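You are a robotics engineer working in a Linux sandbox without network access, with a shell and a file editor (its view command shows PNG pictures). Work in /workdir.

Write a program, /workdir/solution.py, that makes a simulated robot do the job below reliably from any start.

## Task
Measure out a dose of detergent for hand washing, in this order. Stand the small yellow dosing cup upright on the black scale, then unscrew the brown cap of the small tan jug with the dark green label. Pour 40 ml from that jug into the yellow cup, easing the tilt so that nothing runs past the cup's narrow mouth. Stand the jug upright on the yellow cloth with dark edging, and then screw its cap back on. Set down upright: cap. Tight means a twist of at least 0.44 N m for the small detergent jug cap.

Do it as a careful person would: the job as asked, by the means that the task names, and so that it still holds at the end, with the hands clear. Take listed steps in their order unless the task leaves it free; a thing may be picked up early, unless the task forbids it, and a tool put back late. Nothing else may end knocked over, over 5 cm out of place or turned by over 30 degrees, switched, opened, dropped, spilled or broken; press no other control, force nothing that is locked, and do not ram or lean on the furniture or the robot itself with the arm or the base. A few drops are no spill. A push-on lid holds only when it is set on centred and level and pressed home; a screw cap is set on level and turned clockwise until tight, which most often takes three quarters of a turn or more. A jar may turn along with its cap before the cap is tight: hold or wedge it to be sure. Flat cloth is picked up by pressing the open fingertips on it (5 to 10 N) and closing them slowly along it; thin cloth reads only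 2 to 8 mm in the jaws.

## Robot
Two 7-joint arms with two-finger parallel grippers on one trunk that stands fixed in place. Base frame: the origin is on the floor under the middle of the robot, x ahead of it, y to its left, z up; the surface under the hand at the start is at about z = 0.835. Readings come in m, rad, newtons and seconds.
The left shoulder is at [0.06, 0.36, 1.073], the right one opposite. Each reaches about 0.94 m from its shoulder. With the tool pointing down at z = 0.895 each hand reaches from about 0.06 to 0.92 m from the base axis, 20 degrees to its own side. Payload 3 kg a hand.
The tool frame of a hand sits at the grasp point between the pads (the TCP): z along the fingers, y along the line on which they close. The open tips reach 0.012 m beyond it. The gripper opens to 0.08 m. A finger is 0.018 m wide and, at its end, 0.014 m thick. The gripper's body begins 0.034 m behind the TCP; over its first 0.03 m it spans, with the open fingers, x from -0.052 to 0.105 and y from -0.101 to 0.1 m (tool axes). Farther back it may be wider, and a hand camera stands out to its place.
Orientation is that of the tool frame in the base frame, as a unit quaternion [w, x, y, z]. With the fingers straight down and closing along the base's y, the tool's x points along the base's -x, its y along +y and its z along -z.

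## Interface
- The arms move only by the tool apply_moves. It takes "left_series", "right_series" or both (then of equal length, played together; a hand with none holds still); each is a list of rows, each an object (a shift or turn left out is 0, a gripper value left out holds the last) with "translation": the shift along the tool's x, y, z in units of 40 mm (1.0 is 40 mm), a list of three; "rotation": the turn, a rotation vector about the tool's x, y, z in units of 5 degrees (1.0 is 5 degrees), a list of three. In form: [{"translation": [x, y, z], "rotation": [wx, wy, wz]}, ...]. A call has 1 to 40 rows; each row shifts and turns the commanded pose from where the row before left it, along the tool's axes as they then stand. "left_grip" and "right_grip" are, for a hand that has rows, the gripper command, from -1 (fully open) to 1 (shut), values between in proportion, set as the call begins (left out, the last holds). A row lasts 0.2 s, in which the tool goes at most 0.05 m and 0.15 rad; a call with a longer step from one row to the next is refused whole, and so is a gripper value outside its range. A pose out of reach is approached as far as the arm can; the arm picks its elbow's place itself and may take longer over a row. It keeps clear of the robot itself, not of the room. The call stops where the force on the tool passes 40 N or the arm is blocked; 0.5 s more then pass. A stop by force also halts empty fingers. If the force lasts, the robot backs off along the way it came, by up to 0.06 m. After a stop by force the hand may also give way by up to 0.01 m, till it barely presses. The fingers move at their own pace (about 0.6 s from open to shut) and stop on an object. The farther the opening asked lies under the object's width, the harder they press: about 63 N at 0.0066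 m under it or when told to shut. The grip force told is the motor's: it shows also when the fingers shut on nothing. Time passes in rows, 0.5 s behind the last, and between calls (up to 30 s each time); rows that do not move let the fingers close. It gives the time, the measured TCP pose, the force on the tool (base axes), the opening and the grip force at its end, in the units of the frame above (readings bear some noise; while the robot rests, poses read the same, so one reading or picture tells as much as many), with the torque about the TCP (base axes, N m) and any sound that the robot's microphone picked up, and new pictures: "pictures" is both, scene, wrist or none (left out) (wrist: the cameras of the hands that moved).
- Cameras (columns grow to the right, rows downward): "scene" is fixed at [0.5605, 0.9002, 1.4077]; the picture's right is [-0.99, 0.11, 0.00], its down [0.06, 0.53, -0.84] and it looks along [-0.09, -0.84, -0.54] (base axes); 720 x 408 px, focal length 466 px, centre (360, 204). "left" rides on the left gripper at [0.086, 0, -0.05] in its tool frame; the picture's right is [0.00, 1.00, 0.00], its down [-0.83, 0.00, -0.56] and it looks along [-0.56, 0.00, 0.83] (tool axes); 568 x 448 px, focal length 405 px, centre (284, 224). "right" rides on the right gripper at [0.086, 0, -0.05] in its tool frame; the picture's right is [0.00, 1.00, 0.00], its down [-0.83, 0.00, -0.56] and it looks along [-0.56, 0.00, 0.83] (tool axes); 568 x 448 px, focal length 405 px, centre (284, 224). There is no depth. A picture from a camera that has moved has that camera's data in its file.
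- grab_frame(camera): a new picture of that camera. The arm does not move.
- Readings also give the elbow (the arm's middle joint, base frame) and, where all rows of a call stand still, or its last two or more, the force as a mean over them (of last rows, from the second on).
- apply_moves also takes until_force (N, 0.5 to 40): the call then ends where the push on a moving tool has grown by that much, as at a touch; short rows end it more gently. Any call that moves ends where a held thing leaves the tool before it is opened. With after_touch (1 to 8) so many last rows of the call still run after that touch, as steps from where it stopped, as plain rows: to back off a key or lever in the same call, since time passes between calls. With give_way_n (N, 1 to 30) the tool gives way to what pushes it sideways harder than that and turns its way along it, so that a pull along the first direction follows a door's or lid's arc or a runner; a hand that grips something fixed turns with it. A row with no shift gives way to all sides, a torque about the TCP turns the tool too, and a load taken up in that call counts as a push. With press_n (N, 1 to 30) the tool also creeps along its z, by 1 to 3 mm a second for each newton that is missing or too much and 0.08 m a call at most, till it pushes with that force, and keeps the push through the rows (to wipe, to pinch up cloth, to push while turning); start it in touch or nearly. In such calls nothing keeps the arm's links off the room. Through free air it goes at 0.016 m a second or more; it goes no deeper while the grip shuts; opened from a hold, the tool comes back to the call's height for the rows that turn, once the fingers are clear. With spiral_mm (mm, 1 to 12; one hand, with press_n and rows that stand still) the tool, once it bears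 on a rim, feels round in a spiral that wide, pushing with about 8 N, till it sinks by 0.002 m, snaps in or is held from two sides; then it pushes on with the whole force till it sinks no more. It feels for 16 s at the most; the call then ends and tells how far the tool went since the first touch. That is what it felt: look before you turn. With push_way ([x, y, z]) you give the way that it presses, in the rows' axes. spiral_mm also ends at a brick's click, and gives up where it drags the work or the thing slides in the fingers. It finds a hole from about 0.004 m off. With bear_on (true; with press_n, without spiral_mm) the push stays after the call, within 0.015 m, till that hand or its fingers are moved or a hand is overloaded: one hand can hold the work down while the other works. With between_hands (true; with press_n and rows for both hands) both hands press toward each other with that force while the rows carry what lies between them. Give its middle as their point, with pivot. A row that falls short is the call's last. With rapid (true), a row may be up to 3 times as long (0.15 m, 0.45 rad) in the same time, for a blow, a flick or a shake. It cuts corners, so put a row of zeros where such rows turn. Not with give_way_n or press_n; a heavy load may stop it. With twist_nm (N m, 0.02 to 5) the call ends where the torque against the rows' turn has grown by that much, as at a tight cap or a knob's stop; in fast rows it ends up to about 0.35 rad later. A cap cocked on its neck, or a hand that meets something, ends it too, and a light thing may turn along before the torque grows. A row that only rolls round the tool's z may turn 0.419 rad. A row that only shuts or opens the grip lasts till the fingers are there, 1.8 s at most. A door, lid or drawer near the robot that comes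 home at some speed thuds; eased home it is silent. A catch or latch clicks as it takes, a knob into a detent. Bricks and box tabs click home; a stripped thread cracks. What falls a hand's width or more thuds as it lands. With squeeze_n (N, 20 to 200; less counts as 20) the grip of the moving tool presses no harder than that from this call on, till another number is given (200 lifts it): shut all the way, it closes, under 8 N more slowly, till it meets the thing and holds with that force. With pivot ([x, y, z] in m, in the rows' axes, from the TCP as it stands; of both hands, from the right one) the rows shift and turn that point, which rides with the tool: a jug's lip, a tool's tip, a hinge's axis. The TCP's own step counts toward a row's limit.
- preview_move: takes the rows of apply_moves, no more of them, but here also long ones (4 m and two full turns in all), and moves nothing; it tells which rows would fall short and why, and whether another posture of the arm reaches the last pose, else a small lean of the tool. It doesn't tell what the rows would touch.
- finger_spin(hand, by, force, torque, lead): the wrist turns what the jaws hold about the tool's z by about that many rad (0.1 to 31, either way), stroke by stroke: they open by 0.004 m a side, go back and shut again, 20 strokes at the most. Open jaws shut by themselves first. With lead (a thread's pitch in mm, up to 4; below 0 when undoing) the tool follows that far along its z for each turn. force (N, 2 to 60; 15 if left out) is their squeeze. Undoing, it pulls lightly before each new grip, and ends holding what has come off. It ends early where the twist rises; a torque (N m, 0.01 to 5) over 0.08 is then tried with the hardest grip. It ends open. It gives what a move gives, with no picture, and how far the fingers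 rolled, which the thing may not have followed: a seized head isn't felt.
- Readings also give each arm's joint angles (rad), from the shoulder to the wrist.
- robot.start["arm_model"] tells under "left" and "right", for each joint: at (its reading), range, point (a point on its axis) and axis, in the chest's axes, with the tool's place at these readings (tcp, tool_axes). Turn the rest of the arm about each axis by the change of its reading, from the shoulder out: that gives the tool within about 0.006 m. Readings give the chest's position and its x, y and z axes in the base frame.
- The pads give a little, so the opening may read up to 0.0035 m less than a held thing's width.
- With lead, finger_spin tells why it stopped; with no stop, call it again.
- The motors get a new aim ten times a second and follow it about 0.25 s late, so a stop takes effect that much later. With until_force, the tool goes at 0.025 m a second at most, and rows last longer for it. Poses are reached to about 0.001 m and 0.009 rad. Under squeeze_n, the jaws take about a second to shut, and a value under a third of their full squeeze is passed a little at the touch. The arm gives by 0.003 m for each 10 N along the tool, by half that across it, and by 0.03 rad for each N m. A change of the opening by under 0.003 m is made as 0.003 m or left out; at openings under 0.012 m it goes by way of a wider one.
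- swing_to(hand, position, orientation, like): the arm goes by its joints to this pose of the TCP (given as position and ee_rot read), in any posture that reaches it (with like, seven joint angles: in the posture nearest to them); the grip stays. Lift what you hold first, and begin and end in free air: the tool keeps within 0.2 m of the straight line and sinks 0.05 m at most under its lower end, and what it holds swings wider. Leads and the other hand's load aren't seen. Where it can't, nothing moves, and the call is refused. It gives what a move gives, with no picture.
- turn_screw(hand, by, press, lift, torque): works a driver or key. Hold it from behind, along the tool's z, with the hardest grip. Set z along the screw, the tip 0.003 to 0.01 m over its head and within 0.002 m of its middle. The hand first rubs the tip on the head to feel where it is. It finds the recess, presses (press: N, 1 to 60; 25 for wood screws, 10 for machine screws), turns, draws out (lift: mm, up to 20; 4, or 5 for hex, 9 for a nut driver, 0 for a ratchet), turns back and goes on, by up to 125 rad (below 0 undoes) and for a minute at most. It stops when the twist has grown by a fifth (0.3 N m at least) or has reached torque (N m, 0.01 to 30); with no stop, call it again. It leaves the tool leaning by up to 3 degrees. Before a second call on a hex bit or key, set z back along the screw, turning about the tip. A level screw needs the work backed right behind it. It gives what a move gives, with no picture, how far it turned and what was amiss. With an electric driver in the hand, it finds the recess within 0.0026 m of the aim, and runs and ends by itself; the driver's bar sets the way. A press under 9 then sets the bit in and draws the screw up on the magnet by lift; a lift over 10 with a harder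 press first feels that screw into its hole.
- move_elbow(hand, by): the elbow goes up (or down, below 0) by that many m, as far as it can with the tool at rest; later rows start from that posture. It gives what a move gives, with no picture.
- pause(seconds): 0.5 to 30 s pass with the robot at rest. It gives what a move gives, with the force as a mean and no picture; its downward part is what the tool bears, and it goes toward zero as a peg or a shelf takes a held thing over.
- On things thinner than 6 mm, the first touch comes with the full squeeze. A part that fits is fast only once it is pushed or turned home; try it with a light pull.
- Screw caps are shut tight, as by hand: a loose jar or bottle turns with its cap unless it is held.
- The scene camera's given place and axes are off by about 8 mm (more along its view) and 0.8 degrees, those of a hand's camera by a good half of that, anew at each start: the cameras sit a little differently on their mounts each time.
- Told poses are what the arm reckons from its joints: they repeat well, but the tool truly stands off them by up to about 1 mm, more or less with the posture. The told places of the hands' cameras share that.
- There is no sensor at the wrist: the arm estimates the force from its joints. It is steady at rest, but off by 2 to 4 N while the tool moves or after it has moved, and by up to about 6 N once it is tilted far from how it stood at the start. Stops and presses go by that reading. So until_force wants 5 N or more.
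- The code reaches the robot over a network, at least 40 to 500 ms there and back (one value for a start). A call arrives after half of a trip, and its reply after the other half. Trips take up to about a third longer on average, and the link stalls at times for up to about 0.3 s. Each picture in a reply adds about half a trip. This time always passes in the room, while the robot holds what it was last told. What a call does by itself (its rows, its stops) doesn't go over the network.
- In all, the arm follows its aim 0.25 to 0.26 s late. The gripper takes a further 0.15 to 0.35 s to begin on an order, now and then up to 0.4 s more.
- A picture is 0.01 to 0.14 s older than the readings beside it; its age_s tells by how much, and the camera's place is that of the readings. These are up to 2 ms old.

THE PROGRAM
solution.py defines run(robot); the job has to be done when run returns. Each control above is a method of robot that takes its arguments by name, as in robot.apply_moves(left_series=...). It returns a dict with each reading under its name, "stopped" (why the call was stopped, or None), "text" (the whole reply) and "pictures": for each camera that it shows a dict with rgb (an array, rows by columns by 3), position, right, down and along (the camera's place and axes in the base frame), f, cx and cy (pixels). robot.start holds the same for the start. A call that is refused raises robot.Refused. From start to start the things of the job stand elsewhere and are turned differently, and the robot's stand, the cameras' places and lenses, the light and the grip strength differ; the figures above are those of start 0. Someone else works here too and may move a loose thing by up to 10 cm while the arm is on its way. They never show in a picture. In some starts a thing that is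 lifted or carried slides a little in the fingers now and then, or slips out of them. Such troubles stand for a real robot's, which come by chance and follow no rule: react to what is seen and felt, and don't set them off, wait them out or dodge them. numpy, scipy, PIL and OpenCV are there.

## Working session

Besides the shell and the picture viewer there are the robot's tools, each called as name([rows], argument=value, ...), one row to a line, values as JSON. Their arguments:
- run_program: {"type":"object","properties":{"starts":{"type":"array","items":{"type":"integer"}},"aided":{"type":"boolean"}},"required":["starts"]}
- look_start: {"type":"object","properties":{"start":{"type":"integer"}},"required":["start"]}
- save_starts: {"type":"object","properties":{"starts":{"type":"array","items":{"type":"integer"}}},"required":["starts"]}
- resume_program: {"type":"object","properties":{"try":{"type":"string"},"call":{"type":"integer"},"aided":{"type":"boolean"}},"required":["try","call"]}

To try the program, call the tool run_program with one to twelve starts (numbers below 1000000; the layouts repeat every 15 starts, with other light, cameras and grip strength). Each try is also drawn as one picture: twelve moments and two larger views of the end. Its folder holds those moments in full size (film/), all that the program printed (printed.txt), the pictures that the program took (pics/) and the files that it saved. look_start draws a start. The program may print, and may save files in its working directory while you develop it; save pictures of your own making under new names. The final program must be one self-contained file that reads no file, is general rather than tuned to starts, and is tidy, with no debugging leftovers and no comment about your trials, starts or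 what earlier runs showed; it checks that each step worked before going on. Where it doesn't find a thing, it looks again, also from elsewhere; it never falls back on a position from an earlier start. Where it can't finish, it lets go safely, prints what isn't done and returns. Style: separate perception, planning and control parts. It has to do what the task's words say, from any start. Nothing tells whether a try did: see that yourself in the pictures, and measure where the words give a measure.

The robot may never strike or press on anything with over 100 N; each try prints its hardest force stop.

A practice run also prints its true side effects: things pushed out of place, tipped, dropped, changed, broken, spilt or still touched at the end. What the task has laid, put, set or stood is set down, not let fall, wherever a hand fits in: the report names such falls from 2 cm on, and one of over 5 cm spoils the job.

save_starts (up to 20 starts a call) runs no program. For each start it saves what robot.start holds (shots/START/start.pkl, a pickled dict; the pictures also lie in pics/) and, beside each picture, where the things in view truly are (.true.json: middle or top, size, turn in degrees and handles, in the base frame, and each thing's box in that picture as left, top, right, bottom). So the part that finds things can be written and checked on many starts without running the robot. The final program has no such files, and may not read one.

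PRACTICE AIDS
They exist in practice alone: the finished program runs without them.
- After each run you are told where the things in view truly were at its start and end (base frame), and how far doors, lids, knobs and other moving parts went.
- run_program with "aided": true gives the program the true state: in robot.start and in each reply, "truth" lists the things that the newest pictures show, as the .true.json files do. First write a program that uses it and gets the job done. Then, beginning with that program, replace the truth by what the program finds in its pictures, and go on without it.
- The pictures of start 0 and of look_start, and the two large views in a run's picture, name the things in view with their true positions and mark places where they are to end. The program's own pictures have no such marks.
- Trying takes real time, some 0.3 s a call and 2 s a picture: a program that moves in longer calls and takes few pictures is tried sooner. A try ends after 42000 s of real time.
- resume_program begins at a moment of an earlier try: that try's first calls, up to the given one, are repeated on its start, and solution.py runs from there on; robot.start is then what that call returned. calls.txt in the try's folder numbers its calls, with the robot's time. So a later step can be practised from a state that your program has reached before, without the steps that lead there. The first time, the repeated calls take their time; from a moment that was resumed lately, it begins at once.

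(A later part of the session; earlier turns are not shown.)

```bash
cd /workdir/dev; cat p0_geo.py p1*.py p2*.py
```

```text
"""Measure out a dose of detergent: cup onto the scale, cap off, pour, jug onto the cloth, cap on.

The file has four parts: geometry, perception, planning and control.
Lengths are in metres and angles in degrees unless a name says otherwise.
"""
from collections import namedtuple
from contextlib import suppress
from functools import cached_property
from itertools import combinations, product

import cv2
import numpy as np
from scipy.optimize import least_squares
from scipy.spatial import Delaunay, cKDTree
from scipy.spatial.transform import Rotation

# ============================================================================ geometry

UP = np.array([0.0, 0.0, 1.0])


class Pose:
    """A rigid placement: position p and rotation matrix R."""

    def __init__(self, p=(0, 0, 0), R=np.eye(3)):
        self.p, self.R = np.array(p, float), np.array(R, float)

    def __matmul__(self, other):
        return Pose(self.p + self.R @ other.p, self.R @ other.R)

    def __call__(self, points):
        return np.asarray(points) @ self.R.T + self.p

    def inv(self):
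        return Pose(-self.R.T @ self.p, self.R.T)

    def shifted(self, by):
        return Pose(self.p + by, self.R)

    def raised(self, by):
        return self.shifted(by * UP)

    def at_height(self, z):
        return self.raised(z - self.p[2])

    def gap(self, other):
        """Distance and angle to another pose."""
        return np.linalg.norm(self.p - other.p), np.degrees(np.linalg.norm(log_rot(self.R.T @ other.R)))

    def apart(self, other):
        """Distance to another pose as seen from above."""
        return np.linalg.norm(self.p[:2] - other.p[:2])

    @property
    def yaw(self):
        return bearing(self.R[:, 0])

    @property
    def lean(self):
        return np.degrees(np.arccos(np.clip(self.R[2, 2], -1, 1)))


def exp_rot(vector_rad):
    return cv2.Rodrigues(np.array(vector_rad, float))[0]


def log_rot(R):
    return Rotation.from_matrix(R).as_rotvec()


def turn(axis, angle):
    return exp_rot(np.asarray(axis, float) * np.radians(angle))


def swing_between(a, b):
    """The least turn, as a vector in rad, that takes one direction into another."""
    axis = np.cross(a, b)
    return axis / max(np.linalg.norm(axis), 1e-9) * np.arctan2(np.linalg.norm(axis), np.dot(a, b))


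def heading(angle):
    return np.array([np.cos(np.radians(angle)), np.sin(np.radians(angle)), 0.0])


def bearing(vector):
    return np.degrees(np.arctan2(vector[1], vector[0]))


def wrap(angle):
    return (angle + 180) % 360 - 180


def standing(xy, z, yaw=0.0):
    return Pose([xy[0], xy[1], z], turn(UP, yaw))


def tool_axes(azimuth, dip=90.0):
    """Fingers point along the azimuth, dipped below the level; the camera trails or hangs under them."""
    return turn(UP, azimuth) @ turn([0, 1, 0], dip - 90) @ np.diag([-1.0, 1.0, -1.0])


def tool_angles(tool):
    """Azimuth and dip of a tool whose jaws close along a level line."""
    return bearing(tool.R[:, 1]) - 90, 90 + np.degrees(np.arctan2(tool.R[2, 0], -tool.R[2, 2]))


def ring(a, b, z, power=2.0, x=0.0, n=24):
    """Level superellipse with half axes a and b; a higher power gives a squarer outline."""
    t = np.linspace(0, 2 * np.pi, n, endpoint=False)
    c, s = np.cos(t), np.sin(t)
    return np.c_[x + a * np.sign(c) * np.abs(c) ** (2 / power), b * np.sign(s) * np.abs(s) ** (2 / power), np.full(n, z)]


def block(low, high, step=0.012):
    """Points that fill a box."""
    return np.array(list(product(*[np.linspace(a, b, max(2, int((b - a) / step) + 1)) for a, b in zip(low, high)])))


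def solid(shape, step=0.007):
    """Points that fill a list of convex point sets."""
    grids = [block(part.min(0), part.max(0), step) for part in shape]
    return np.vstack([*shape, *(grid[Delaunay(part).find_simplex(grid) >= 0] for part, grid in zip(shape, grids))])


# ---------------------------------------------------------------------------- what is known of robot and things

COUNTER_Z = 0.835
CAMERA_ON_TOOL = Pose([0.086, 0, -0.05], np.column_stack([[0, 1, 0], [-0.8269, 0, -0.5624], [-0.5624, 0, 0.8269]]))
PAD_MARKS = np.array([[-0.0051, 0.04, 0.0114], [0.0061, 0.05, 0.0111]])  # innermost and topmost point of a pad in the picture
FINGER = np.vstack([block([-0.01, -0.001, 0], [0.01, 0.018, 0.013], 1), block([-0.012, 0, -0.034], [0.012, 0.03, -0.012], 1)])
OPEN_FINGERS = np.vstack([block([-0.009, 0.04 * side, -0.034], [0.009, 0.058 * side, 0.012]) for side in (-1, 1)])
HAND = np.vstack([
    block([-0.032, -0.103, -0.105], [0.032, 0.103, -0.034]), block([-0.052, -0.022, -0.09], [0, 0.022, -0.034]),
    block([0.06, -0.02, -0.085], [0.11, 0.02, -0.034]), block([-0.05, -0.05, -0.26], [0.05, 0.05, -0.105], 0.02), OPEN_FINGERS,
])


def drum(r_low, r_high, z_low, z_high):
    return np.vstack([ring(r_low, r_low, z_low), ring(r_high, r_high, z_high)])


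def rod(start, end, radius):
    ball = radius * np.vstack([ring(np.cos(a), np.cos(a), np.sin(a), n=8) for a in (-1.2, -0.5, 0, 0.5, 1.2)])
    return np.vstack([ball + start, ball + end])


# A shape is a list of convex point sets; its origin lies in the middle of its foot.
CUP_RADIUS, CUP_HEIGHT = 0.0278, 0.057
CUP = [drum(0.024, CUP_RADIUS, 0, CUP_HEIGHT)]

CAP_HEIGHT = 0.042
CAP = [drum(0.0184, 0.0184, 0, 0.016), np.vstack([drum(0.0146, 0.0142, 0.016, 0.039), ring(0.012, 0.012, CAP_HEIGHT)])]

# The jug's z runs up through its neck and its x points to its handle.
NECK_RADIUS, NECK_TOP, CAP_SEAT = 0.0136, 0.176, 0.163
JUG = [
    np.vstack([ring(0.0365, 0.0265, 0, 4), ring(0.0395, 0.0306, 0.005, 4), ring(0.0395, 0.0306, 0.128, 4),
               ring(0.0364, 0.0271, 0.138, 3.3), ring(0.0289, 0.021, 0.15, 2.4), ring(0.0156, 0.0156, 0.16)]),
    drum(NECK_RADIUS, NECK_RADIUS, 0.155, NECK_TOP),
    np.vstack([ring(a, b, z, 3, 0.054) for a, b, z in ((0.0185, 0.0242, 0.001), (0.0205, 0.0262, 0.008), (0.0205, 0.0262, 0.048), (0.0155, 0.0212, 0.056))]),
    rod([0.068, 0, 0.05], [0.066, 0, 0.123], 0.007),
    rod([0.066, 0, 0.123], [0.0556, 0, 0.137], 0.007),
    rod([0.0556, 0, 0.137], [0.034, 0, 0.137], 0.007),
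]
JUG_MIDDLE = 0.018  # of its footprint, from the neck's axis toward the handle

# The scale's origin lies under the middle of its display, and its x points to its pan.
SCALE_MIDDLE, SCALE_HALF, SCALE_HEIGHT = 0.085, np.array([0.11, 0.085]), 0.018
PAN_AT = np.array([0.103, 0, SCALE_HEIGHT])
DISPLAY_HALF = np.array([0.01275, 0.03075])
DISPLAY = [block([*-DISPLAY_HALF, SCALE_HEIGHT], [*DISPLAY_HALF, SCALE_HEIGHT], 1)]
SCALE = [np.vstack([ring(*SCALE_HALF, z, 12, SCALE_MIDDLE, n=40) for z in (0.003, SCALE_HEIGHT)])]

# How a thing looks: its shapes by colour, the foremost first.
CUP_LOOK = {"cup": CUP}
CAP_LOOK = {"cap": CAP}
OPEN_JUG_LOOK = {"jug": JUG}
SHUT_JUG_LOOK = {"cap": [part + CAP_SEAT * UP for part in CAP], "jug": JUG}
SCALE_LOOK = {"display": DISPLAY, "black": SCALE}

# Colours as margins that must all be positive, from the roots of the white-balanced channels:
# r is red less green, y is green less blue and l is green.
COLOURS = {
    "cup": lambda r, y, l: [(r - 0.56) / 0.12, (y - 1.75) / 0.2],
    "cap": lambda r, y, l: [(r - 0.62) / 0.2, (r + 0.1 - y) / 0.15, (y - r + 1.0) / 0.2, (2.1 - r) / 0.15],
    "jug": lambda r, y, l: [(r - 0.52) / 0.12, (1.9 - y) / 0.2, (y - 0.6) / 0.2, (y - r) / 0.15],
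    "label": lambda r, y, l: [(0.15 - r) / 0.1, (r + 0.8) / 0.1, (y - 0.5) / 0.15, (1.5 - y) / 0.15, (10 - l) / 0.7],
    "cloth": lambda r, y, l: [(0.42 - r) / 0.12, (r + 0.7) / 0.15, (y - 1.9) / 0.4],
    "lining": lambda r, y, l: [(0.2 - r) / 0.1, (-0.7 - y) / 0.2, (11.5 - l) / 1.0],
    "display": lambda r, y, l: [(-0.2 - r) / 0.1, (r + 1.0) / 0.15, (0.9 - y) / 0.2, (l - 8) / 1.0],
    "black": lambda r, y, l: [(8.8 - l) / 1.0, (0.4 - np.abs(r)) / 0.1, (0.5 - np.abs(y)) / 0.15],
}

# A grip: how far above the thing's foot it is, what the jaws may read on it, and their squeeze in N.
Grip = namedtuple("Grip", "z narrowest widest squeeze")
CUP_GRIP = Grip(0.043, 0.046, 0.059, 20)
CAP_GRIP = Grip(0.032, 0.024, 0.04, 200)
SHUT_JUG_GRIP = CAP_GRIP._replace(z=CAP_SEAT + CAP_GRIP.z)
OPEN_JUG_GRIP = Grip(0.174, 0.022, 0.04, 200)
FLANK_GRIP = Grip(0.103, 0.055, 0.066, 200)


class Thing:
    """A loose thing, and where it was last seen or felt. While a hand holds it, its pose rides with that hand."""

    def __init__(self, name, look, grip=None, side_lean=None):
        """A round thing is given the lean that it has when it lies on its side."""
        self.name, self.look, self.grip = name, look, grip
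        self.is_round = side_lean is not None
        self.rests = [self.resting_at(lean) for lean in ((0, side_lean, 180) if self.is_round else (0,))]
        self.holder, self.in_holder, self.located = None, None, False

    @property
    def shape(self):
        return sum(self.look.values(), [])

    def resting_at(self, lean):
        """The thing on the level z = 0; if it leans, with its middle over the origin."""
        R = turn([0, 1, 0], lean)
        points = np.vstack(self.shape) @ R.T
        return Pose([-points[:, 0].mean(), 0, -points[:, 2].min()], R) if lean else Pose()

    @property
    def pose(self):
        return self.holder.pose @ self.in_holder if self.holder else self.in_holder

    @pose.setter
    def pose(self, pose):
        self.in_holder = self.holder.pose.inv() @ pose if self.holder else pose

    def pass_to(self, holder):
        pose, self.holder = self.pose, holder
        self.pose = pose


# ============================================================================ perception


class Camera:
    """A hand's camera: how it truly sits on its mount, and what colour it gives to the counter."""

    def __init__(self):
        self.mount = Pose()
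        self.white = np.ones(3)

    def calibrate(self, views):
        """Learn both from pictures of the same still scene that were taken with open jaws."""
        self.white = np.median([counter_colour(view.rgb) for view in views], axis=0)
        features = [sift_features(view) for view in views]
        pairs = [(views[i], views[j], *match_features(features[i], features[j])) for i, j in combinations(range(len(views)), 2)]
        weights = np.concatenate([pair[4] for pair in pairs])
        pads = pad_outline(views)
        spread = np.repeat([0.006, 0.008], 3)

        def ray_gaps():
            gaps, depths = [], []
            for first, second, a, b, _ in pairs:
                A, B = first.pose, second.pose
                a, b = a @ A.R.T, b @ B.R.T
                normal = np.cross(a, b)
                size = np.maximum(np.linalg.norm(normal, axis=1), 1e-6)
                gaps.append(normal @ (B.p - A.p) / size)
                depths.append(np.sum(np.cross(B.p - A.p, b) * normal, axis=1) / size**2)
            return np.concatenate(gaps), np.concatenate(depths)

        def misfit(x, used, noise):
            self.mount = Pose(x[:3], exp_rot(x[3:]))
            into_camera = (CAMERA_ON_TOOL @ self.mount).inv()
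            marks = [np.diag(views[0].pixels(into_camera(PAD_MARKS * [1, side, 1]))) - seen for side, seen in pads]
            return np.concatenate([(ray_gaps()[0] * weights)[used] / noise, x / spread, *np.repeat(marks, 4, axis=0) / 4])

        x, self.mount = np.zeros(6), Pose()
        for gate, noise in ((0.03, 0.004), (0.005, 0.0015), (0.0025, 0.001)):
            gaps, depths = ray_gaps()
            used = (np.abs(gaps) < gate) & (depths > 0.1) & (depths < 0.9)
            x = least_squares(misfit, x, loss="soft_l1", x_scale=spread, args=(used, noise)).x
            self.mount = Pose(x[:3], exp_rot(x[3:]))


def counter_colour(rgb):
    """Colour of the bright but not burnt-out half of a picture, scaled to a mean of one."""
    pixels = rgb[:320:4, ::4].reshape(-1, 3).astype(float)
    pixels = pixels[pixels.max(1) < 250]
    colour = np.median(pixels[pixels.min(1) >= np.percentile(pixels.min(1), 55)], axis=0)
    return colour / colour.mean()


def sift_features(view):
    points, descriptors = cv2.SIFT_create(contrastThreshold=0.015, enable_precise_upscale=True).detectAndCompute(
        cv2.cvtColor(view.rgb, cv2.COLOR_RGB2GRAY), cv2.erode(view.uncovered().astype(np.uint8), np.ones((61, 61))))
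    rays = view.rays_in_camera(np.array([point.pt for point in points]))
    return rays, np.sqrt(descriptors / descriptors.sum(1, keepdims=True)), np.array([point.size for point in points])


def match_features(a, b):
    """Rays to the features that two pictures share, and a weight that falls with the feature's size."""
    matches = [best for best, second in cv2.BFMatcher().knnMatch(a[1], b[1], k=2) if best.distance < 0.8 * second.distance]
    i, j = np.array([m.queryIdx for m in matches], int), np.array([m.trainIdx for m in matches], int)
    return a[0][i], b[0][j], 5 / np.maximum(5, np.maximum(a[2][i], b[2][j]))


def pad_outline(views):
    """Innermost column and top row of each black finger pad: the patches that are dark in every picture."""
    brightest = np.max([view.rgb.max(2) / np.percentile(view.rgb.max(2), 85) for view in views], axis=0)
    dark = cv2.morphologyEx((brightest < 0.55).astype(np.uint8), cv2.MORPH_OPEN, np.ones((5, 5)))
    dark[:280] = 0
    _, labels, stats, middles = cv2.connectedComponentsWithStats(dark)
    found = []
    for side in (-1, 1):
        areas = stats[1:, cv2.CC_STAT_AREA] * (side * (middles[1:, 0] - dark.shape[1] / 2) > 0)
        if areas.size and areas.max() > 1500:
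            rows, columns = np.nonzero(labels == 1 + areas.argmax())
            found.append((side, np.array([side * np.sort(side * columns)[15], np.sort(rows)[30]])))
    return found


class View:
    """One picture of a hand's camera."""

    def __init__(self, picture, camera, gap):
        self.rgb, self.f, self.camera = np.ascontiguousarray(picture["rgb"]), picture["f"], camera
        self.gap = gap
        self.covered = []  # outlines of things that are known to stand in front
        self.centre = np.array([picture["cx"], picture["cy"]]) - 0.5
        axes = np.column_stack([picture["right"], picture["down"], picture["along"]])
        self.told = Pose(picture["position"], Rotation.from_matrix(axes).as_matrix())
        self.maps = {}

    @property
    def pose(self):
        return self.told @ self.camera.mount

    def pixels(self, in_camera):
        return self.centre + self.f * in_camera[..., :2] / np.maximum(in_camera[..., 2:], 0.005)

    def project(self, points):
        return self.pixels(self.pose.inv()(points))

    def shows(self, points, margin=4):
        pixels = self.project(points)
        return np.all((pixels > margin) & (pixels < np.array(self.rgb.shape[1::-1]) - margin), axis=-1)

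    def rays_in_camera(self, pixels):
        rays = np.c_[(pixels - self.centre) / self.f, np.ones(len(pixels))]
        return rays / np.linalg.norm(rays, axis=1, keepdims=True)

    def sample(self, image, points):
        """The image's values at a grid of points in the room."""
        return cv2.remap(image, self.project(points).astype(np.float32), None, cv2.INTER_LINEAR)

    @cached_property
    def tones(self):
        """Red less green, green less blue, and green: of the roots of the white-balanced channels."""
        rgb = cv2.GaussianBlur(self.rgb.astype(np.float32), (0, 0), 0.9)
        red, green, blue = cv2.split(np.sqrt(rgb / self.camera.white.astype(np.float32)))
        return cv2.merge([red - green, green - blue, green])

    def likeness(self, colour):
        """Map from -1 (another colour) to 1 (this colour); 0 where the picture can't tell."""
        if colour not in self.maps:
            like = np.clip(np.min(COLOURS[colour](*cv2.split(self.tones)), axis=0), -1, 1)
            like[(self.rgb[..., 0] > 252) & (self.tones[..., 1] > 0.6) & (colour != "cloth")] = 0
            like[self.rgb.min(2) > 240] = -1
            if colour == "jug":
                beside = cv2.dilate((like > 0.5).astype(np.uint8), np.ones((61, 61))) > 0
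                like = np.where(beside, np.maximum(like, np.minimum(self.likeness("label"), 0.5)), like)
            contours, _ = cv2.findContours((like > 0).astype(np.uint8), cv2.RETR_EXTERNAL, cv2.CHAIN_APPROX_SIMPLE)
            enclosed = cv2.drawContours(np.zeros(like.shape, np.uint8), contours, -1, 1, cv2.FILLED) > 0
            like[enclosed] = np.maximum(like[enclosed], 0.2)
            self.maps[colour] = like
        return self.maps[colour] * self.uncovered()

    def outlines(self, shape, pose):
        into_camera = self.pose.inv() @ pose
        return [cv2.convexHull(self.pixels(into_camera(part)).astype(np.float32))[:, 0] for part in shape]

    def cover(self, shape, pose):
        """Disregard what lies behind this shape."""
        self.covered += self.outlines([part.mean(0) + 1.12 * (part - part.mean(0)) for part in shape], pose)

    def uncovered(self):
        finger = FINGER + [0, self.gap / 2, 0]
        fingers = self.outlines([finger, finger * [1, -1, 1]], self.told @ CAMERA_ON_TOOL.inv())
        return paint(fingers + self.covered, self.rgb.shape[:2]) == 0


def paint(outlines, size):
    mask = np.zeros(size, np.uint8)
    for outline in outlines:
        cv2.fillConvexPoly(mask, np.round(outline * 16).astype(np.int32), 1, shift=4)
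    return mask
```

```bash
cd /workdir/dev; cat p3*.py p4*.py p5*.py
```

```text
# ---------------------------------------------------------------------------- finding things

# How far a pose may be off: shifts, and turns in rad. IN_JAWS is in the tool's axes, the others in the base's.
STANDS_ROUND = np.array([0.03, 0.03, 0, 0, 0, 0])
STANDS_TURNED = np.array([0.03, 0.03, 0, 0, 0, 0.4])
STANDS_LEANING = np.array([0.03, 0.03, 0.002, 0.08, 0.08, 0.4])
LIES_ANYHOW = np.array([0.03, 0.03, 0.012, 0.2, 0.2, 0.4])
SITS_ON_NECK = np.array([0.006, 0.006, 0.008, 0.1, 0.1, 0])
IN_JAWS = np.array([0.006, 0.002, 0.006, 0.02, 0.1, 0.02])
LEAST_MERIT = 0.5
NEAR_REACH = 5  # pixels
EDGE_TRUST = 6.0  # a whole outline weighs as much as this many marks that are each good to a pixel


def outline_points(view, look, pose):
    """Points along a thing's visible outline, in its own frame, with their outward normals in the picture."""
    into_camera, covers = view.pose.inv() @ pose, []
    for colour, shape in look.items():
        covers.append(view.outlines(shape, pose))
        for index, part in enumerate(shape):
            pixels = view.pixels(into_camera(part))
            hull = cv2.convexHull(pixels.astype(np.float32), returnPoints=False)[:, 0]
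            hull = np.r_[hull, hull[0]]
            sides = np.diff(pixels[hull], axis=0)
            lengths = np.maximum(np.linalg.norm(sides, axis=1), 1e-6)
            run = np.r_[0, np.cumsum(lengths)]
            marks = np.arange(0, run[-1], max(5, run[-1] / 150))
            points = np.column_stack([np.interp(marks, run, part[hull, k]) for k in range(3)])
            normals = (sides[:, ::-1] * [1, -1] / lengths[:, None])[np.searchsorted(run, marks, "right") - 1]
            others = sum(covers[:-1], []) + covers[-1][:index] + covers[-1][index + 1:]
            hidden = (paint(others, view.rgb.shape[:2]) > 0) | ~view.uncovered()
            outside = view.pixels(into_camera(points)) + 2 * normals
            seen = cv2.remap((~hidden).astype(np.uint8), outside[None].astype(np.float32), None, cv2.INTER_NEAREST)[0] > 0
            if seen.any():
                yield colour, points[seen], normals[seen]


def steps_along(image, pixels, normals, reach, width):
    """At each whole offset along the normals, the image's mean just inside less its mean just outside."""
    offsets = np.arange(-reach - width, reach + width) + 0.5
    lines = cv2.remap(image, (pixels[:, None] + offsets[:, None] * normals[:, None]).astype(np.float32), None, cv2.INTER_LINEAR,
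                      borderMode=cv2.BORDER_REPLICATE)
    total = np.cumsum(np.concatenate([0 * lines[:, :1], lines], axis=1), axis=1)
    return (2 * total[:, width:-width] - total[:, :-2 * width] - total[:, 2 * width:]) / width


def nearest_edges(view, colour, pixels, normals, reach):
    """Along each normal, how far off the thing's edge lies, and whether there is one.

    From afar the edge is where the colour ends. Near by it is the sharpest change of tone, since sheen pales the rims.
    """
    fall = steps_along(view.likeness(colour), pixels, normals, reach, 4)
    if reach > NEAR_REACH:
        strength = fall / 1.15
    else:
        change = np.linalg.norm(steps_along(view.tones, pixels, normals, reach, 2) * [3, 3, 1], axis=2)
        strength = np.sqrt(change / 0.7) * np.clip(1 + 0.5 * fall, 0.3, 1.5)
    offsets = np.arange(-reach, reach + 1)
    best = np.argmax(strength * (1 - 0.2 * np.abs(offsets) / reach), axis=1)
    peak = strength[np.arange(len(best)), best]
    weights = np.maximum(strength - 0.8 * peak[:, None], 0) * (np.abs(offsets - offsets[best, None]) <= 2) + 1e-9
    return weights @ offsets / weights.sum(1), peak > 1


def coloured_share(views, look, pose):
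    """Of what the pictures show within the thing's outline, the share that has the thing's colours."""
    good = total = 0
    for view in views:
        free = view.uncovered()
        for colour, shape in look.items():
            inside = free & (paint(view.outlines(shape, pose), free.shape) > 0)
            good, total, free = good + np.sum(view.likeness(colour)[inside] >= 0), total + inside.sum(), free & ~inside
    return good / max(total, 300)


def fit(views, look, pose, spread, pivot=None):
    """Move a thing till its outline lies on its edges in the pictures. Gives the pose and its merit, from 0 to 1."""
    free, pivot = spread > 0, pivot or Pose(pose.p)

    def moved(x):
        change = np.zeros(6)
        change[free] = x * spread[free]
        return pivot @ Pose(change[:3], exp_rot(change[3:])) @ pivot.inv() @ pose

    def misses(x):
        now = moved(x)
        return np.concatenate([np.sum(view.project(now(points)) * normals, axis=1) - goals for view, points, normals, goals in edges])

    x = np.zeros(free.sum())
    for reach in (22, 12, 8, 5, 4):
        edges, count = [], 0
        for view in views:
            for colour, points, normals in outline_points(view, look, moved(x)):
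                pixels = view.project(moved(x)(points))
                offsets, sharp = nearest_edges(view, colour, pixels, normals, reach)
                edges.append((view, points[sharp], normals[sharp], (np.sum(pixels * normals, axis=1) + offsets)[sharp]))
                count += len(points)
        if sum(len(edge[1]) for edge in edges) < 12:
            return pose, 0.0
        for _ in range(5):
            miss = misses(x)
            slopes = np.column_stack([(misses(x + 1e-3 * unit) - miss) / 1e-3 for unit in np.eye(len(x))])
            weighted = slopes.T * EDGE_TRUST / len(miss) / (1 + (miss / (0.45 * reach))**2)
            x = x - np.linalg.solve(weighted @ slopes + np.eye(len(x)), weighted @ miss + x)
    return moved(x), np.sum(np.abs(misses(x)) < 2.5) / max(count, 30) * coloured_share(views, look, moved(x))


def confirm(views, look, pose, spread, pivot=None):
    """The pose of a thing made exact, or None if it isn't about there."""
    seen, merit = fit(views, look, pose, spread, pivot)
    return seen if merit >= LEAST_MERIT and seen.gap(pose)[0] < 0.02 else None


def level_spread(thing, pose):
    """How a thing can be moved over a level without a change in how it rests."""
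    return STANDS_ROUND if thing.is_round and abs(pose.R[2, 2]) > 0.95 else STANDS_TURNED


def probe_score(views, look, rest, places, yaws, within=1.0):
    """For each place and yaw, how well points inside the thing fall on its colours."""
    score = np.zeros((len(places), len(yaws)))
    for colour, shape in look.items():
        probes = rest(np.vstack([part.mean(0) + share * (part - part.mean(0))[::step] for part in shape
                                 for share, step in ((0.85, 1 + len(part) // 12), (0.45, 1 + len(part) // 7))]))
        probes = probes[np.hypot(probes[:, 0], probes[:, 1]) < within]
        for view in views if len(probes) else []:
            likeness = view.likeness(colour)
            for k, yaw in enumerate(yaws):
                score[:, k] += view.sample(likeness, places[:, None] + probes @ turn(UP, yaw).T).mean(1)
    return score


def likely_poses(views, thing, rest, level, around, radius):
    """The few poses within a square about a place in which a thing that rests so would best match the colours."""
    steps = np.arange(-radius, radius + 1e-6, 0.006)
    places = np.array([[around[0] + a, around[1] + b, level] for a in steps for b in steps])
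    score = probe_score(views, thing.look, rest, places, [0], within=0.024)[:, 0]
    yaws = np.arange(0, 360, 10) if level_spread(thing, rest) is STANDS_TURNED else np.zeros(1)
    found = []
    while len(found) < 6 and score.max() > 0:
        distance = np.linalg.norm(places - places[score.argmax()], axis=1)
        near = places[distance < 0.02]
        turned = probe_score(views, thing.look, rest, near, yaws)
        for _ in yaws[:2]:
            i, k = np.unravel_index(turned.argmax(), turned.shape)
            found.append((turned[i, k], standing(near[i], level, yaws[k]) @ rest))
            turned[:, np.abs(wrap(yaws - yaws[k])) < 45] = -np.inf
        score[distance < 0.03] = 0
    found.sort(key=lambda item: -item[0])
    return [pose for value, pose in found[:3] if value > 0.5 * found[0][0]]


def find(views, thing, around, radius):
    """Pose of a thing within a square about a place, or None. It may lie flat on counter or scale, or lean on something."""
    fits = [fit(views, thing.look, pose, level_spread(thing, pose))
            for rest, level in product(thing.rests, (COUNTER_Z, COUNTER_Z + SCALE_HEIGHT))
            for pose in likely_poses(views, thing, rest, level, around, radius)]
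    fits.sort(key=lambda result: -result[1])
    leaning = [fit(views, thing.look, pose, LIES_ANYHOW) for pose, _ in fits[:3]]
    fits += [(pose, 0.9 * merit) for pose, merit in leaning]
    pose, merit = max(fits, key=lambda result: result[1], default=(None, 0))
    return pose if merit >= LEAST_MERIT else None


def find_cloth(views, around, radius):
    """The middle of the folded cloth and the points that it covers, or None."""
    step = 0.003
    steps = np.arange(-radius, radius, step)
    grid = np.stack(np.meshgrid(around[0] + steps, around[1] + steps, [COUNTER_Z + 0.01], indexing="ij"), -1)[:, :, 0]
    yellow, black, lining = (np.array([view.sample(view.likeness(colour), grid) for view in views])
                             for colour in ("cloth", "black", "lining"))
    yellow, dark = yellow.max(0) > 0.3, np.maximum(black, lining).max(0) > 0.3
    count, labels = cv2.connectedComponents(cv2.morphologyEx(yellow.astype(np.uint8), cv2.MORPH_OPEN, np.ones((3, 3))))
    for face in sorted((labels == k for k in range(1, count)), key=np.sum, reverse=True):
        off_face = step * cv2.distanceTransform((~face).astype(np.uint8), cv2.DIST_L2, 3)
        if face.sum() * step**2 > 0.005 and dark[~face & (off_face < 0.008)].mean() > 0.35:
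            points = grid[(yellow | dark) & (off_face < 0.04)]
            return Pose(points.mean(0)), points
    return None


# ---------------------------------------------------------------------------- reading the scale

# The display's type at one character per millimetre: the ten digits and "g", each 12 wide.
TYPE = """
|                            ..           .                                           ..                                             |
|  :#####+      :+##:     .+#####+.   .+#####+.      .:##+.  .:#######+:   .+####+   +#########:  .+#####+.   .+#####+               |
| .+##+###:   .+####:    .+##++###+   +##++###+      :###+.  .:##:::++:.   +##+###+  .:+++:+###: .:##+:+##+. .:##++###:              |
| :#:   +#+. .+#++##:    :##+  .+#+...##+   +#+..    +###+.  .:#:         :#+.  :#+.        :#+. :+#:   :##: :+#:   +#+.             |
|.+#:   :##:  :. .##.    .::.   :#+.. :.    :#+..  .:+###+.  .++.         +#:              .++.  :##:   :##: :##:   .##:   .+##+::++.|
|.+#:   .##:     .##.          .+#+ .      .:#+    :+::+#+.  .+#:  ..    .+#.             .+#+   .+#:   :#+. :##:   .##:  :+########.|
|.++:   .##:     .##.          :##:       .:#+.    :+. :#+.  .+######+.  .+#:::#+:        :#+.    .+#+:+++.  :##:   .##+  +##.  :###.|
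| +#:   .##+     :##.         :##+.     .+##+    .++:  :#+.  .+##+####+. .########:      .++:      :#####:   .+#+. .:##+ .##+    +##.|
|.+#:   .##+     :##.        :##+       .:###+   .+:   :#+    .:.   :##: .##+.  +##.    .:#+.     .+++:+##:   :########: .##+    +##.|
|.+#:   .##:     .##.      .+##:.          .+#+  :#:   :#+.         .+#+ .##:    ##:    .+#:     :+#:   :##:   :+#+++#+: .##:    :##.|
|.+#:   .##:     .##.      :##:     .       .+#::+##+++####:.       .+#+ .##:    +#:    .#+:     +##:   .##+        .++: .##+    :##.|
| +#:   .#+.     .##.     +#+.      .:++.   .+#::+#########+:.::    .##:  +#:    +#:    :#+.     +##.   .##+        .#+: .##+    +##.|
| :#+.  :#:.     .+#:    .+##:      ..##+. .:#+..     .+#+.  :##+   :##:  :##   :##.   .+#:      +##:   :##+ .+#+  .+#:   +##.  .+##.|
|  +######.  .+++#####+: :#########:. +#######+        :#+.  .+#######:.  .###++##+    :+#:      .+##+++##+. .:#######.   :#########.|
|  .+###+:   .+########+ :#########:   :#####:         +#+.    :#####:      +####+     :##:        +#####+.    :####+.     :###+:+##.|
|                                                                 .           ..                     ...                         :##.|
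|                                                                                                                         ...    +#+ |
|                                                                                                                        .+##+..:##: |
|                                                                                                                         .+######+  |
|                                                                                                                            .::.    |
"""
INK = " .:+#"
DOTS_PER_MM = 2
ADVANCE_MM, SPACE_MM = 11.7, 5.9


def lettering(number):
    """The ink of the display when it shows this many grams."""
    sheet = np.array([[INK.index(c) for c in line.strip("|")] for line in TYPE.split("\n")[1:-1]], np.float32)
    glyphs = [int(digit) for digit in str(number)] + [10]
    lefts = np.arange(len(glyphs)) * ADVANCE_MM + (np.array(glyphs) == 10) * SPACE_MM
    lefts += 25 - (lefts[-1] + 12) / 2
    size = (50 * DOTS_PER_MM, len(sheet) * DOTS_PER_MM)
    return sum(cv2.warpAffine(sheet[:, 12 * k:12 * k + 12], DOTS_PER_MM * np.array([[1, 0, left + 0.25], [0, 1, 0.25]]), size)
               for k, left in zip(glyphs, lefts))


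def display_ink(view, scale):
    """The display seen square on, as darkness against its own background."""
    half = np.round(DISPLAY_HALF * 1000 * DOTS_PER_MM).astype(int)
    slack, rim = 8 * DOTS_PER_MM, 2 * DOTS_PER_MM
    up, across = (np.arange(n + slack - 0.5, -n - slack, -1) / 1000 / DOTS_PER_MM for n in half)
    grid = np.stack(np.meshgrid(up, across, [SCALE_HEIGHT], indexing="ij"), -1)[:, :, 0]
    picture = view.sample(view.rgb[..., 1].astype(np.float32), scale(grid))
    blank = np.pad(np.ones(2 * half, np.float32), rim)
    column, row = cv2.minMaxLoc(cv2.matchTemplate(np.sqrt(picture), blank, cv2.TM_CCOEFF_NORMED))[3]
    face = picture[row + rim + 3:row + rim + 2 * half[0] - 3, column + 2 * rim:column + 2 * half[1]]
    ground = cv2.GaussianBlur(cv2.morphologyEx(cv2.GaussianBlur(face, (0, 0), 1), cv2.MORPH_CLOSE, np.ones((15, 15))), (0, 0), 2)
    return np.pad(np.clip(1 - face / np.maximum(ground, 1), 0, 1), ((rim, rim), (0, 0)))


class DisplayReader:
    def __init__(self):
        self.samples = [(number, cv2.GaussianBlur(lettering(number), (0, 0), blur * DOTS_PER_MM))
                        for number in range(100) for blur in (0.2, 0.6, 1.0)]

    def read(self, view, scale):
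        """Grams shown, or None where the picture isn't clear."""
        if not view.shows(scale(DISPLAY[0])).all():
            return None
        ink = display_ink(view, scale)
        score, number = max((cv2.matchTemplate(ink, sample, cv2.TM_CCOEFF_NORMED).max(), number) for number, sample in self.samples)
        return number if score > 0.8 else None


# ============================================================================ planning

SHOULDERS = {"left": np.array([0.06, 0.36, 1.073]), "right": np.array([0.06, -0.36, 1.073])}
PARKED = {"left": Pose([0.42, 0.58, 1.2], tool_axes(0)), "right": Pose([0.42, -0.2, 1.22], tool_axes(0))}
AZIMUTHS = {"left": (-190, 75), "right": (-55, 235)}  # how far each wrist turns a downward tool
EASY_AZIMUTH = {"left": -15, "right": 25}
CLEAR_Z = COUNTER_Z + 0.26  # a hand above this passes over the jug, even with the cup in its jaws

# Pictures that cover the counter in front of the arms: point looked at, azimuth, dip, distance.
OVERVIEW = {
    "right": [((0.55, 0.05, 0.88), -35, 98, 0.42), ((0.56, 0.11, 0.92), 10, 103, 0.42),
              ((0.53, 0.16, 0.89), 40, 85, 0.44), ((0.50, 0.28, 0.84), 65, 94, 0.42)],
    "left": [((0.53, 0.36, 0.84), 45, 90, 0.43), ((0.53, 0.42, 0.84), 0, 100, 0.44), ((0.53, 0.32, 0.84), -35, 88, 0.48),
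             ((0.56, 0.16, 0.93), -60, 100, 0.42), ((0.56, 0.18, 0.93), -5, 105, 0.42)],
}
WORKSPACE = (0.55, 0.28), 0.38  # middle and half width
SEARCH_PLACES = [(0.55, 0.25), (0.55, 0.05), (0.55, 0.45)]

SIDE_GRIP = Pose([-0.0175, 0, FLANK_GRIP.z], tool_axes(0, 20))  # on the jug's flanks, from the side without the handle

# The jug's yaw at each of its stations, and the heading of the pour from the handle's.
OPENING_YAW, WAITING_YAW, POURING_YAW, RESTING_YAW, POUR_HEADING = -85, -75, -110, -70, 55
POUR_POINT = 0.013 * heading(POUR_HEADING) + 0.157 * UP  # where the stream leaves the jug
JUG_POINTS = solid(JUG)


# ---------------------------------------------------------------------------- where to look from

def camera_at(target, azimuth, dip, distance):
    """Tool pose from which the hand's camera looks at a point."""
    camera = Pose(R=tool_axes(azimuth, dip)) @ CAMERA_ON_TOOL
    return Pose(np.asarray(target) - distance * camera.R[:, 2] - camera.p, tool_axes(azimuth, dip))


def looks_around(side, place):
    """Tool poses for pictures of one place from three sides."""
    target = [place[0], place[1], COUNTER_Z + 0.06]
    return [camera_at(target, EASY_AZIMUTH[side] + offset, dip, 0.37) for offset, dip in ((50, 92), (0, 108), (-50, 92))]


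def watching_poses(scale):
    """Tool poses from which the right camera sees display, cup and jug at once; the closest come first."""
    target = scale([0.05, 0.02, 0.075])
    return [camera_at(target, *choice) for choice in ((85, 62, 0.32), (90, 55, 0.34), (75, 66, 0.35))]


# ---------------------------------------------------------------------------- where things go

def beside_scale(scale, ahead, left, yaw=0.0):
    return standing(scale([SCALE_MIDDLE + ahead, left, 0]), COUNTER_Z, yaw)


def opening_place(scale, cloth_points):
    """Where the jug stands for opening: in both hands' reach, between the scale and the cloth."""
    cloth = cKDTree(cloth_points[:, :2])
    wanted = beside_scale(scale, -0.05, -0.25, OPENING_YAW)
    places = [wanted.shifted([dx, dy, 0]) for dx, dy in product(np.arange(-0.01, 0.051, 0.01), np.arange(-0.05, 0.041, 0.01))]
    return min(places, key=lambda place: place.apart(wanted) + 5 * max(0, 0.1 - cloth.query(place.p[:2])[0]))


def cap_place(scale):
    return beside_scale(scale, 0.025, -0.22)


def waiting_place(scale):
    """Where the jug hangs ready for pouring."""
    return beside_scale(scale, -0.05, 0.18, WAITING_YAW)


def resting_place(cloth):
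    """The jug with the middle of its footprint on the middle of the cloth."""
    return standing(cloth.p - JUG_MIDDLE * heading(RESTING_YAW), cloth.p[2], RESTING_YAW)


def stands_at(pose, place, within=0.02):
    return pose.apart(place) < within and pose.lean < 10


# ---------------------------------------------------------------------------- how to grip, carry and put down

class Room:
    """Where a hand has room: over the front of the counter, clear of the things on it and of the clutter round them."""

    def __init__(self, scale, cloth, things):
        self.into_scale = beside_scale(scale, 0, 0, scale.yaw).inv()
        self.right_end = self.into_scale(cloth.p)[1] - 0.14
        self.things = cKDTree(np.vstack([thing.pose(solid(thing.shape)) for thing in things] + [np.zeros((1, 3))]))

    def crowding(self, *tools):
        """A cost that sets in as the open hand comes near anything, and is 9 or more where it touches."""
        points = np.vstack([tool(HAND) for tool in tools])
        x, y, z = self.into_scale(points).T
        gaps_and_margins = [
            (self.things.query(points, distance_upper_bound=0.035)[0], 0.035),
            (np.max([np.abs(x) - SCALE_HALF[0], np.abs(y) - SCALE_HALF[1], z - SCALE_HEIGHT], axis=0), 0.004),
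            (z, 0.002),
            (SCALE_HALF[0] + 0.135 - x, 0.035),  # bottles and a wall cabinet at the back
            (np.maximum(SCALE_HALF[0] + 0.015 - x, z - 0.036), 0.008),  # low things in front of those
            (np.maximum(y - self.right_end, z - 0.16), 0.02),  # a spray can beyond the cloth
        ]
        return sum(9 * max(0, 1 - gaps.min() / margin) ** 2 for gaps, margin in gaps_and_margins)

    def is_open_between(self, start, goal):
        """Whether the hand can go straight from one pose to the other without more crowding than at the ends."""
        between = [start.shifted(share * (goal.p - start.p)) for share in np.linspace(0.1, 0.9, 9)]
        return start.gap(goal)[1] < 10 and self.crowding(*between) < self.crowding(start, goal) + 1


def backed_off(tool, distance):
    return tool @ Pose([0, 0, -distance])


def at_clear_height(tool):
    return tool.raised(max(0, CLEAR_Z - tool(HAND)[:, 2].min()))


def on_axis(pose, height, azimuth, held=Pose(R=tool_axes(0))):
    """Tool pose that puts the TCP, or the foot of what is held, on a thing's axis and in line with it."""
    R = exp_rot(swing_between(tool_axes(azimuth) @ held.R[:, 2], pose.R[:, 2])) @ tool_axes(azimuth)
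    return Pose(pose(height * UP) - R @ held.p, R)


def righting_dip(thing, in_hand):
    """The dip at which a held thing stands as near upright as the counter lets the hand go, and the lean that is left."""
    ups = np.array([tool_axes(0, dip)[2] for dip in range(180)])
    room = (HAND @ ups.T).min(0) - (in_hand(np.vstack(thing.shape)) @ ups.T).min(0)
    leans = np.where(room > 0.003, np.degrees(np.arccos(np.clip(ups @ in_hand.R[:, 2], -1, 1))), 180)
    return leans.argmin(), leans.min()


def plan_pick(thing, side, room):
    """Tool pose that grips the cup or the cap, however it lies, so that it can then be stood up best."""
    low, high = AZIMUTHS[side]
    axis, pose = thing.pose.R[:, 2], thing.pose
    if abs(axis[2]) > 0.95:
        azimuths = range(low + 10, high + 1, 15)
    else:
        azimuths = [a for a in bearing(axis) + np.arange(-360, 361, 180) if low <= a <= high]
    points = pose(np.vstack(thing.shape))
    grip_point = pose.p + (thing.grip.z if axis[2] > -0.95 else np.ptp(points[:, 2]) - thing.grip.z) * axis

    def gripping(azimuth, dip):
        tool = Pose(grip_point, tool_axes(azimuth, dip))
        return tool.raised(max(0, points[:, 2].min() + 0.003 - tool(OPEN_FINGERS)[:, 2].min()))

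    def cost(choice):
        tool = gripping(*choice)
        crowding = room.crowding(*(backed_off(tool, distance) for distance in (0, 0.05, 0.11)))
        lean = righting_dip(thing, tool.inv() @ pose)[1]
        return crowding + lean / 10 + abs(choice[1] - 90) / 40 + abs(choice[0] - EASY_AZIMUTH[side]) / 200

    return gripping(*min(product(azimuths, range(66, 133, 4 if len(azimuths) < 4 else 12)), key=cost))


def plan_put(thing, place, side, room):
    """Tool pose that sets the held cup or cap on a place."""
    dip = righting_dip(thing, thing.in_holder)[0]
    low, high = AZIMUTHS[side]
    now = (low + high) / 2 + wrap(tool_angles(thing.holder.pose)[0] - (low + high) / 2)
    if dip > 110:  # the arm tips the fingers that far only outward and to its side
        now = bearing(place.p - SHOULDERS[side]) + {"left": -125, "right": 125}[side]
    elif dip < 75 or not low <= now <= high:
        now = EASY_AZIMUTH[side]

    def putting(azimuth):
        held = Pose(R=tool_axes(azimuth, dip)) @ thing.in_holder
        return Pose(place.p - [*held.p[:2], held(np.vstack(thing.shape))[:, 2].min()], tool_axes(azimuth, dip))

    def cost(azimuth):
        return room.crowding(putting(azimuth), backed_off(putting(azimuth), 0.07)) + abs(azimuth - now) / 40

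    return putting(min([now, *range(low, high, 15)], key=cost))


def jug_swing(azimuth, wanted):
    """Of a wanted turn of the jug, either way round, the part that the left wrist can make from this azimuth."""
    low, high = AZIMUTHS["left"]
    azimuth = (low + high) / 2 + wrap(azimuth - (low + high) / 2)
    swings = [np.clip(azimuth + way, low, high) - azimuth for way in (wrap(wanted), wrap(wanted) - np.copysign(360, wrap(wanted)))]
    return min(swings, key=lambda swing: abs(wrap(wanted - swing)))


def plan_top_grip(jug, goal, room):
    """Tool pose that takes the jug by its top so that the wrist can then turn it to its goal."""
    def cost(azimuth):
        wanted = goal.yaw - jug.pose.yaw
        swing = jug_swing(azimuth, wanted)
        strain = abs(swing) + max(abs(azimuth + 45), abs(azimuth + swing + 45))
        return room.crowding(on_axis(jug.pose, jug.grip.z, azimuth)) + abs(wrap(wanted - swing)) / 15 + strain / 200

    return on_axis(jug.pose, jug.grip.z, min(range(-170, 71, 10), key=cost))


def approach_along(grip):
    """The poses to look from on the way to a grip, and those of the last stretch."""
    return [backed_off(grip, 0.11), backed_off(grip, 0.04)], [backed_off(grip, 0.036), grip]


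def approach_flanks(jug):
    """The same for the grip on the jug's flanks."""
    grip = jug @ SIDE_GRIP
    high = jug @ Pose(SIDE_GRIP.p + [-0.09, 0, 0.17], tool_axes(0, 65))
    return [high], [backed_off(grip, 0.07).raised(0.01), backed_off(grip, 0.04), grip]


def flanks_are_open(jug, room):
    return abs(wrap(jug.yaw + 90)) < 35 and room.crowding(*approach_flanks(jug)[1]) < 9


def jug_route(start, goal, cup):
    """Poses of the upright jug that lead to above a goal: low over the counter, and past the cup in front of it."""
    z = COUNTER_Z + 0.052
    lane = [standing([cup.p[0] - 0.084, np.clip(end.p[1], cup.p[1] - 0.25, cup.p[1] + 0.12)], z, -90) for end in (start, goal)]
    return [standing(start.p, z, start.yaw), *(lane if start.apart(goal) > 0.05 else []), standing(goal.p, z, goal.yaw)]


def pouring_tool(tilt, cup, scale, jug_in_hand):
    """Tool pose for a tilt of the jug: it swings in from its waiting place, and pours into the cup from as low as is safe."""
    share = eased(min(tilt / Dosing.FIRST_TILT, 1))
    yaw = WAITING_YAW + share * (POURING_YAW - WAITING_YAW)
    R = turn(np.cross(UP, heading(yaw + POUR_HEADING)), tilt) @ turn(UP, yaw)
    jug = Pose(share * cup.p + (1 - share) * waiting_place(scale)(POUR_POINT) - R @ POUR_POINT, R)
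    tool = jug @ jug_in_hand.inv()
    points = np.vstack([jug(JUG_POINTS), tool(HAND)])
    off_cup = np.linalg.norm(points[:, :2] - cup.p[:2], axis=1) - CUP_RADIUS - 0.01
    off_scale = np.max(np.abs(scale.inv()(points)[:, :2] - [SCALE_MIDDLE, 0]) - SCALE_HALF, axis=1) - 0.01
    floor = np.max([np.full(len(points), COUNTER_Z + 0.018), cup.p[2] + CUP_HEIGHT + 0.016 - np.maximum(off_cup, 0) * 2,
                    COUNTER_Z + SCALE_HEIGHT + 0.023 - np.maximum(off_scale, 0)], axis=0)
    return tool.raised(np.max(floor - points[:, 2]))


def eased(share):
    return share**2 * (3 - 2 * share)


def rows_between(start, goal, pace, roll_near=0.0):
    """Rows for apply_moves along a straight line. The tool rolls the way round that comes nearest to roll_near, in rad."""
    relative = start.R.T @ goal.R
    swing = swing_between(UP, relative[:, 2])
    roll = np.radians(Pose(R=exp_rot(-swing) @ relative).yaw)
    roll += 2 * np.pi * np.round((roll_near - roll) / (2 * np.pi))
    count = max(np.linalg.norm(goal.p - start.p) / pace.step, np.degrees(np.hypot(np.linalg.norm(swing), roll)) / pace.angle, 1)
    shares = eased(np.linspace(0, 1, int(np.ceil(1.5 * count)) + 1)) if pace.eased else np.linspace(0, 1, int(np.ceil(count)) + 1)
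    poses = [Pose(start.p + s * (goal.p - start.p), start.R @ exp_rot(s * swing) @ exp_rot(s * roll * UP)) for s in shares]
    steps = [a.inv() @ b for a, b in zip(poses, poses[1:])]
    return [{"translation": (s.p / 0.04).tolist(), "rotation": (np.degrees(log_rot(s.R)) / 5).tolist()} for s in steps]


# ---------------------------------------------------------------------------- how far to tilt

class Dosing:
    """Chooses the jug's next tilt from the weights read so far, in grams."""

    FIRST_TILT, LAST_TILT, EASE_BACK = 50.0, 100.0, 6.0

    def __init__(self, dose, empty):
        self.dose, self.empty = dose, empty
        self.tilt, self.poured, self.gain = self.FIRST_TILT, 0, 0.0

    def is_plausible(self, weight):
        """A leap in the weight is a misread display, a touch or a gush: each calls for a halt."""
        return weight is not None and -2 <= weight - self.empty - self.poured <= 9

    def note(self, weight):
        poured = weight - self.empty
        self.gain, self.poured = 0.5 * self.gain + 0.5 * max(poured - self.poured, 0), poured

    def note_halt(self, weight):
        """Take the weight at rest; the pour is to go on from a little short of where it was."""
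        self.poured, self.gain, self.tilt = weight - self.empty, 0.0, max(self.tilt - 2, self.FIRST_TILT)

    @property
    def is_enough(self):
        """Whether the dose is in the cup or on its way there."""
        return self.poured + 1.5 * self.gain >= self.dose - 1

    def next_tilt(self):
        good_gain = np.clip((self.dose - self.poured) / 8, 0.6, 2.5)
        if self.poured <= 0:
            self.tilt += 0.8
        elif self.gain < 0.6 * good_gain:
            self.tilt += 0.25
        elif self.gain > 2 * good_gain:
            self.tilt -= 0.5
        return self.tilt
```

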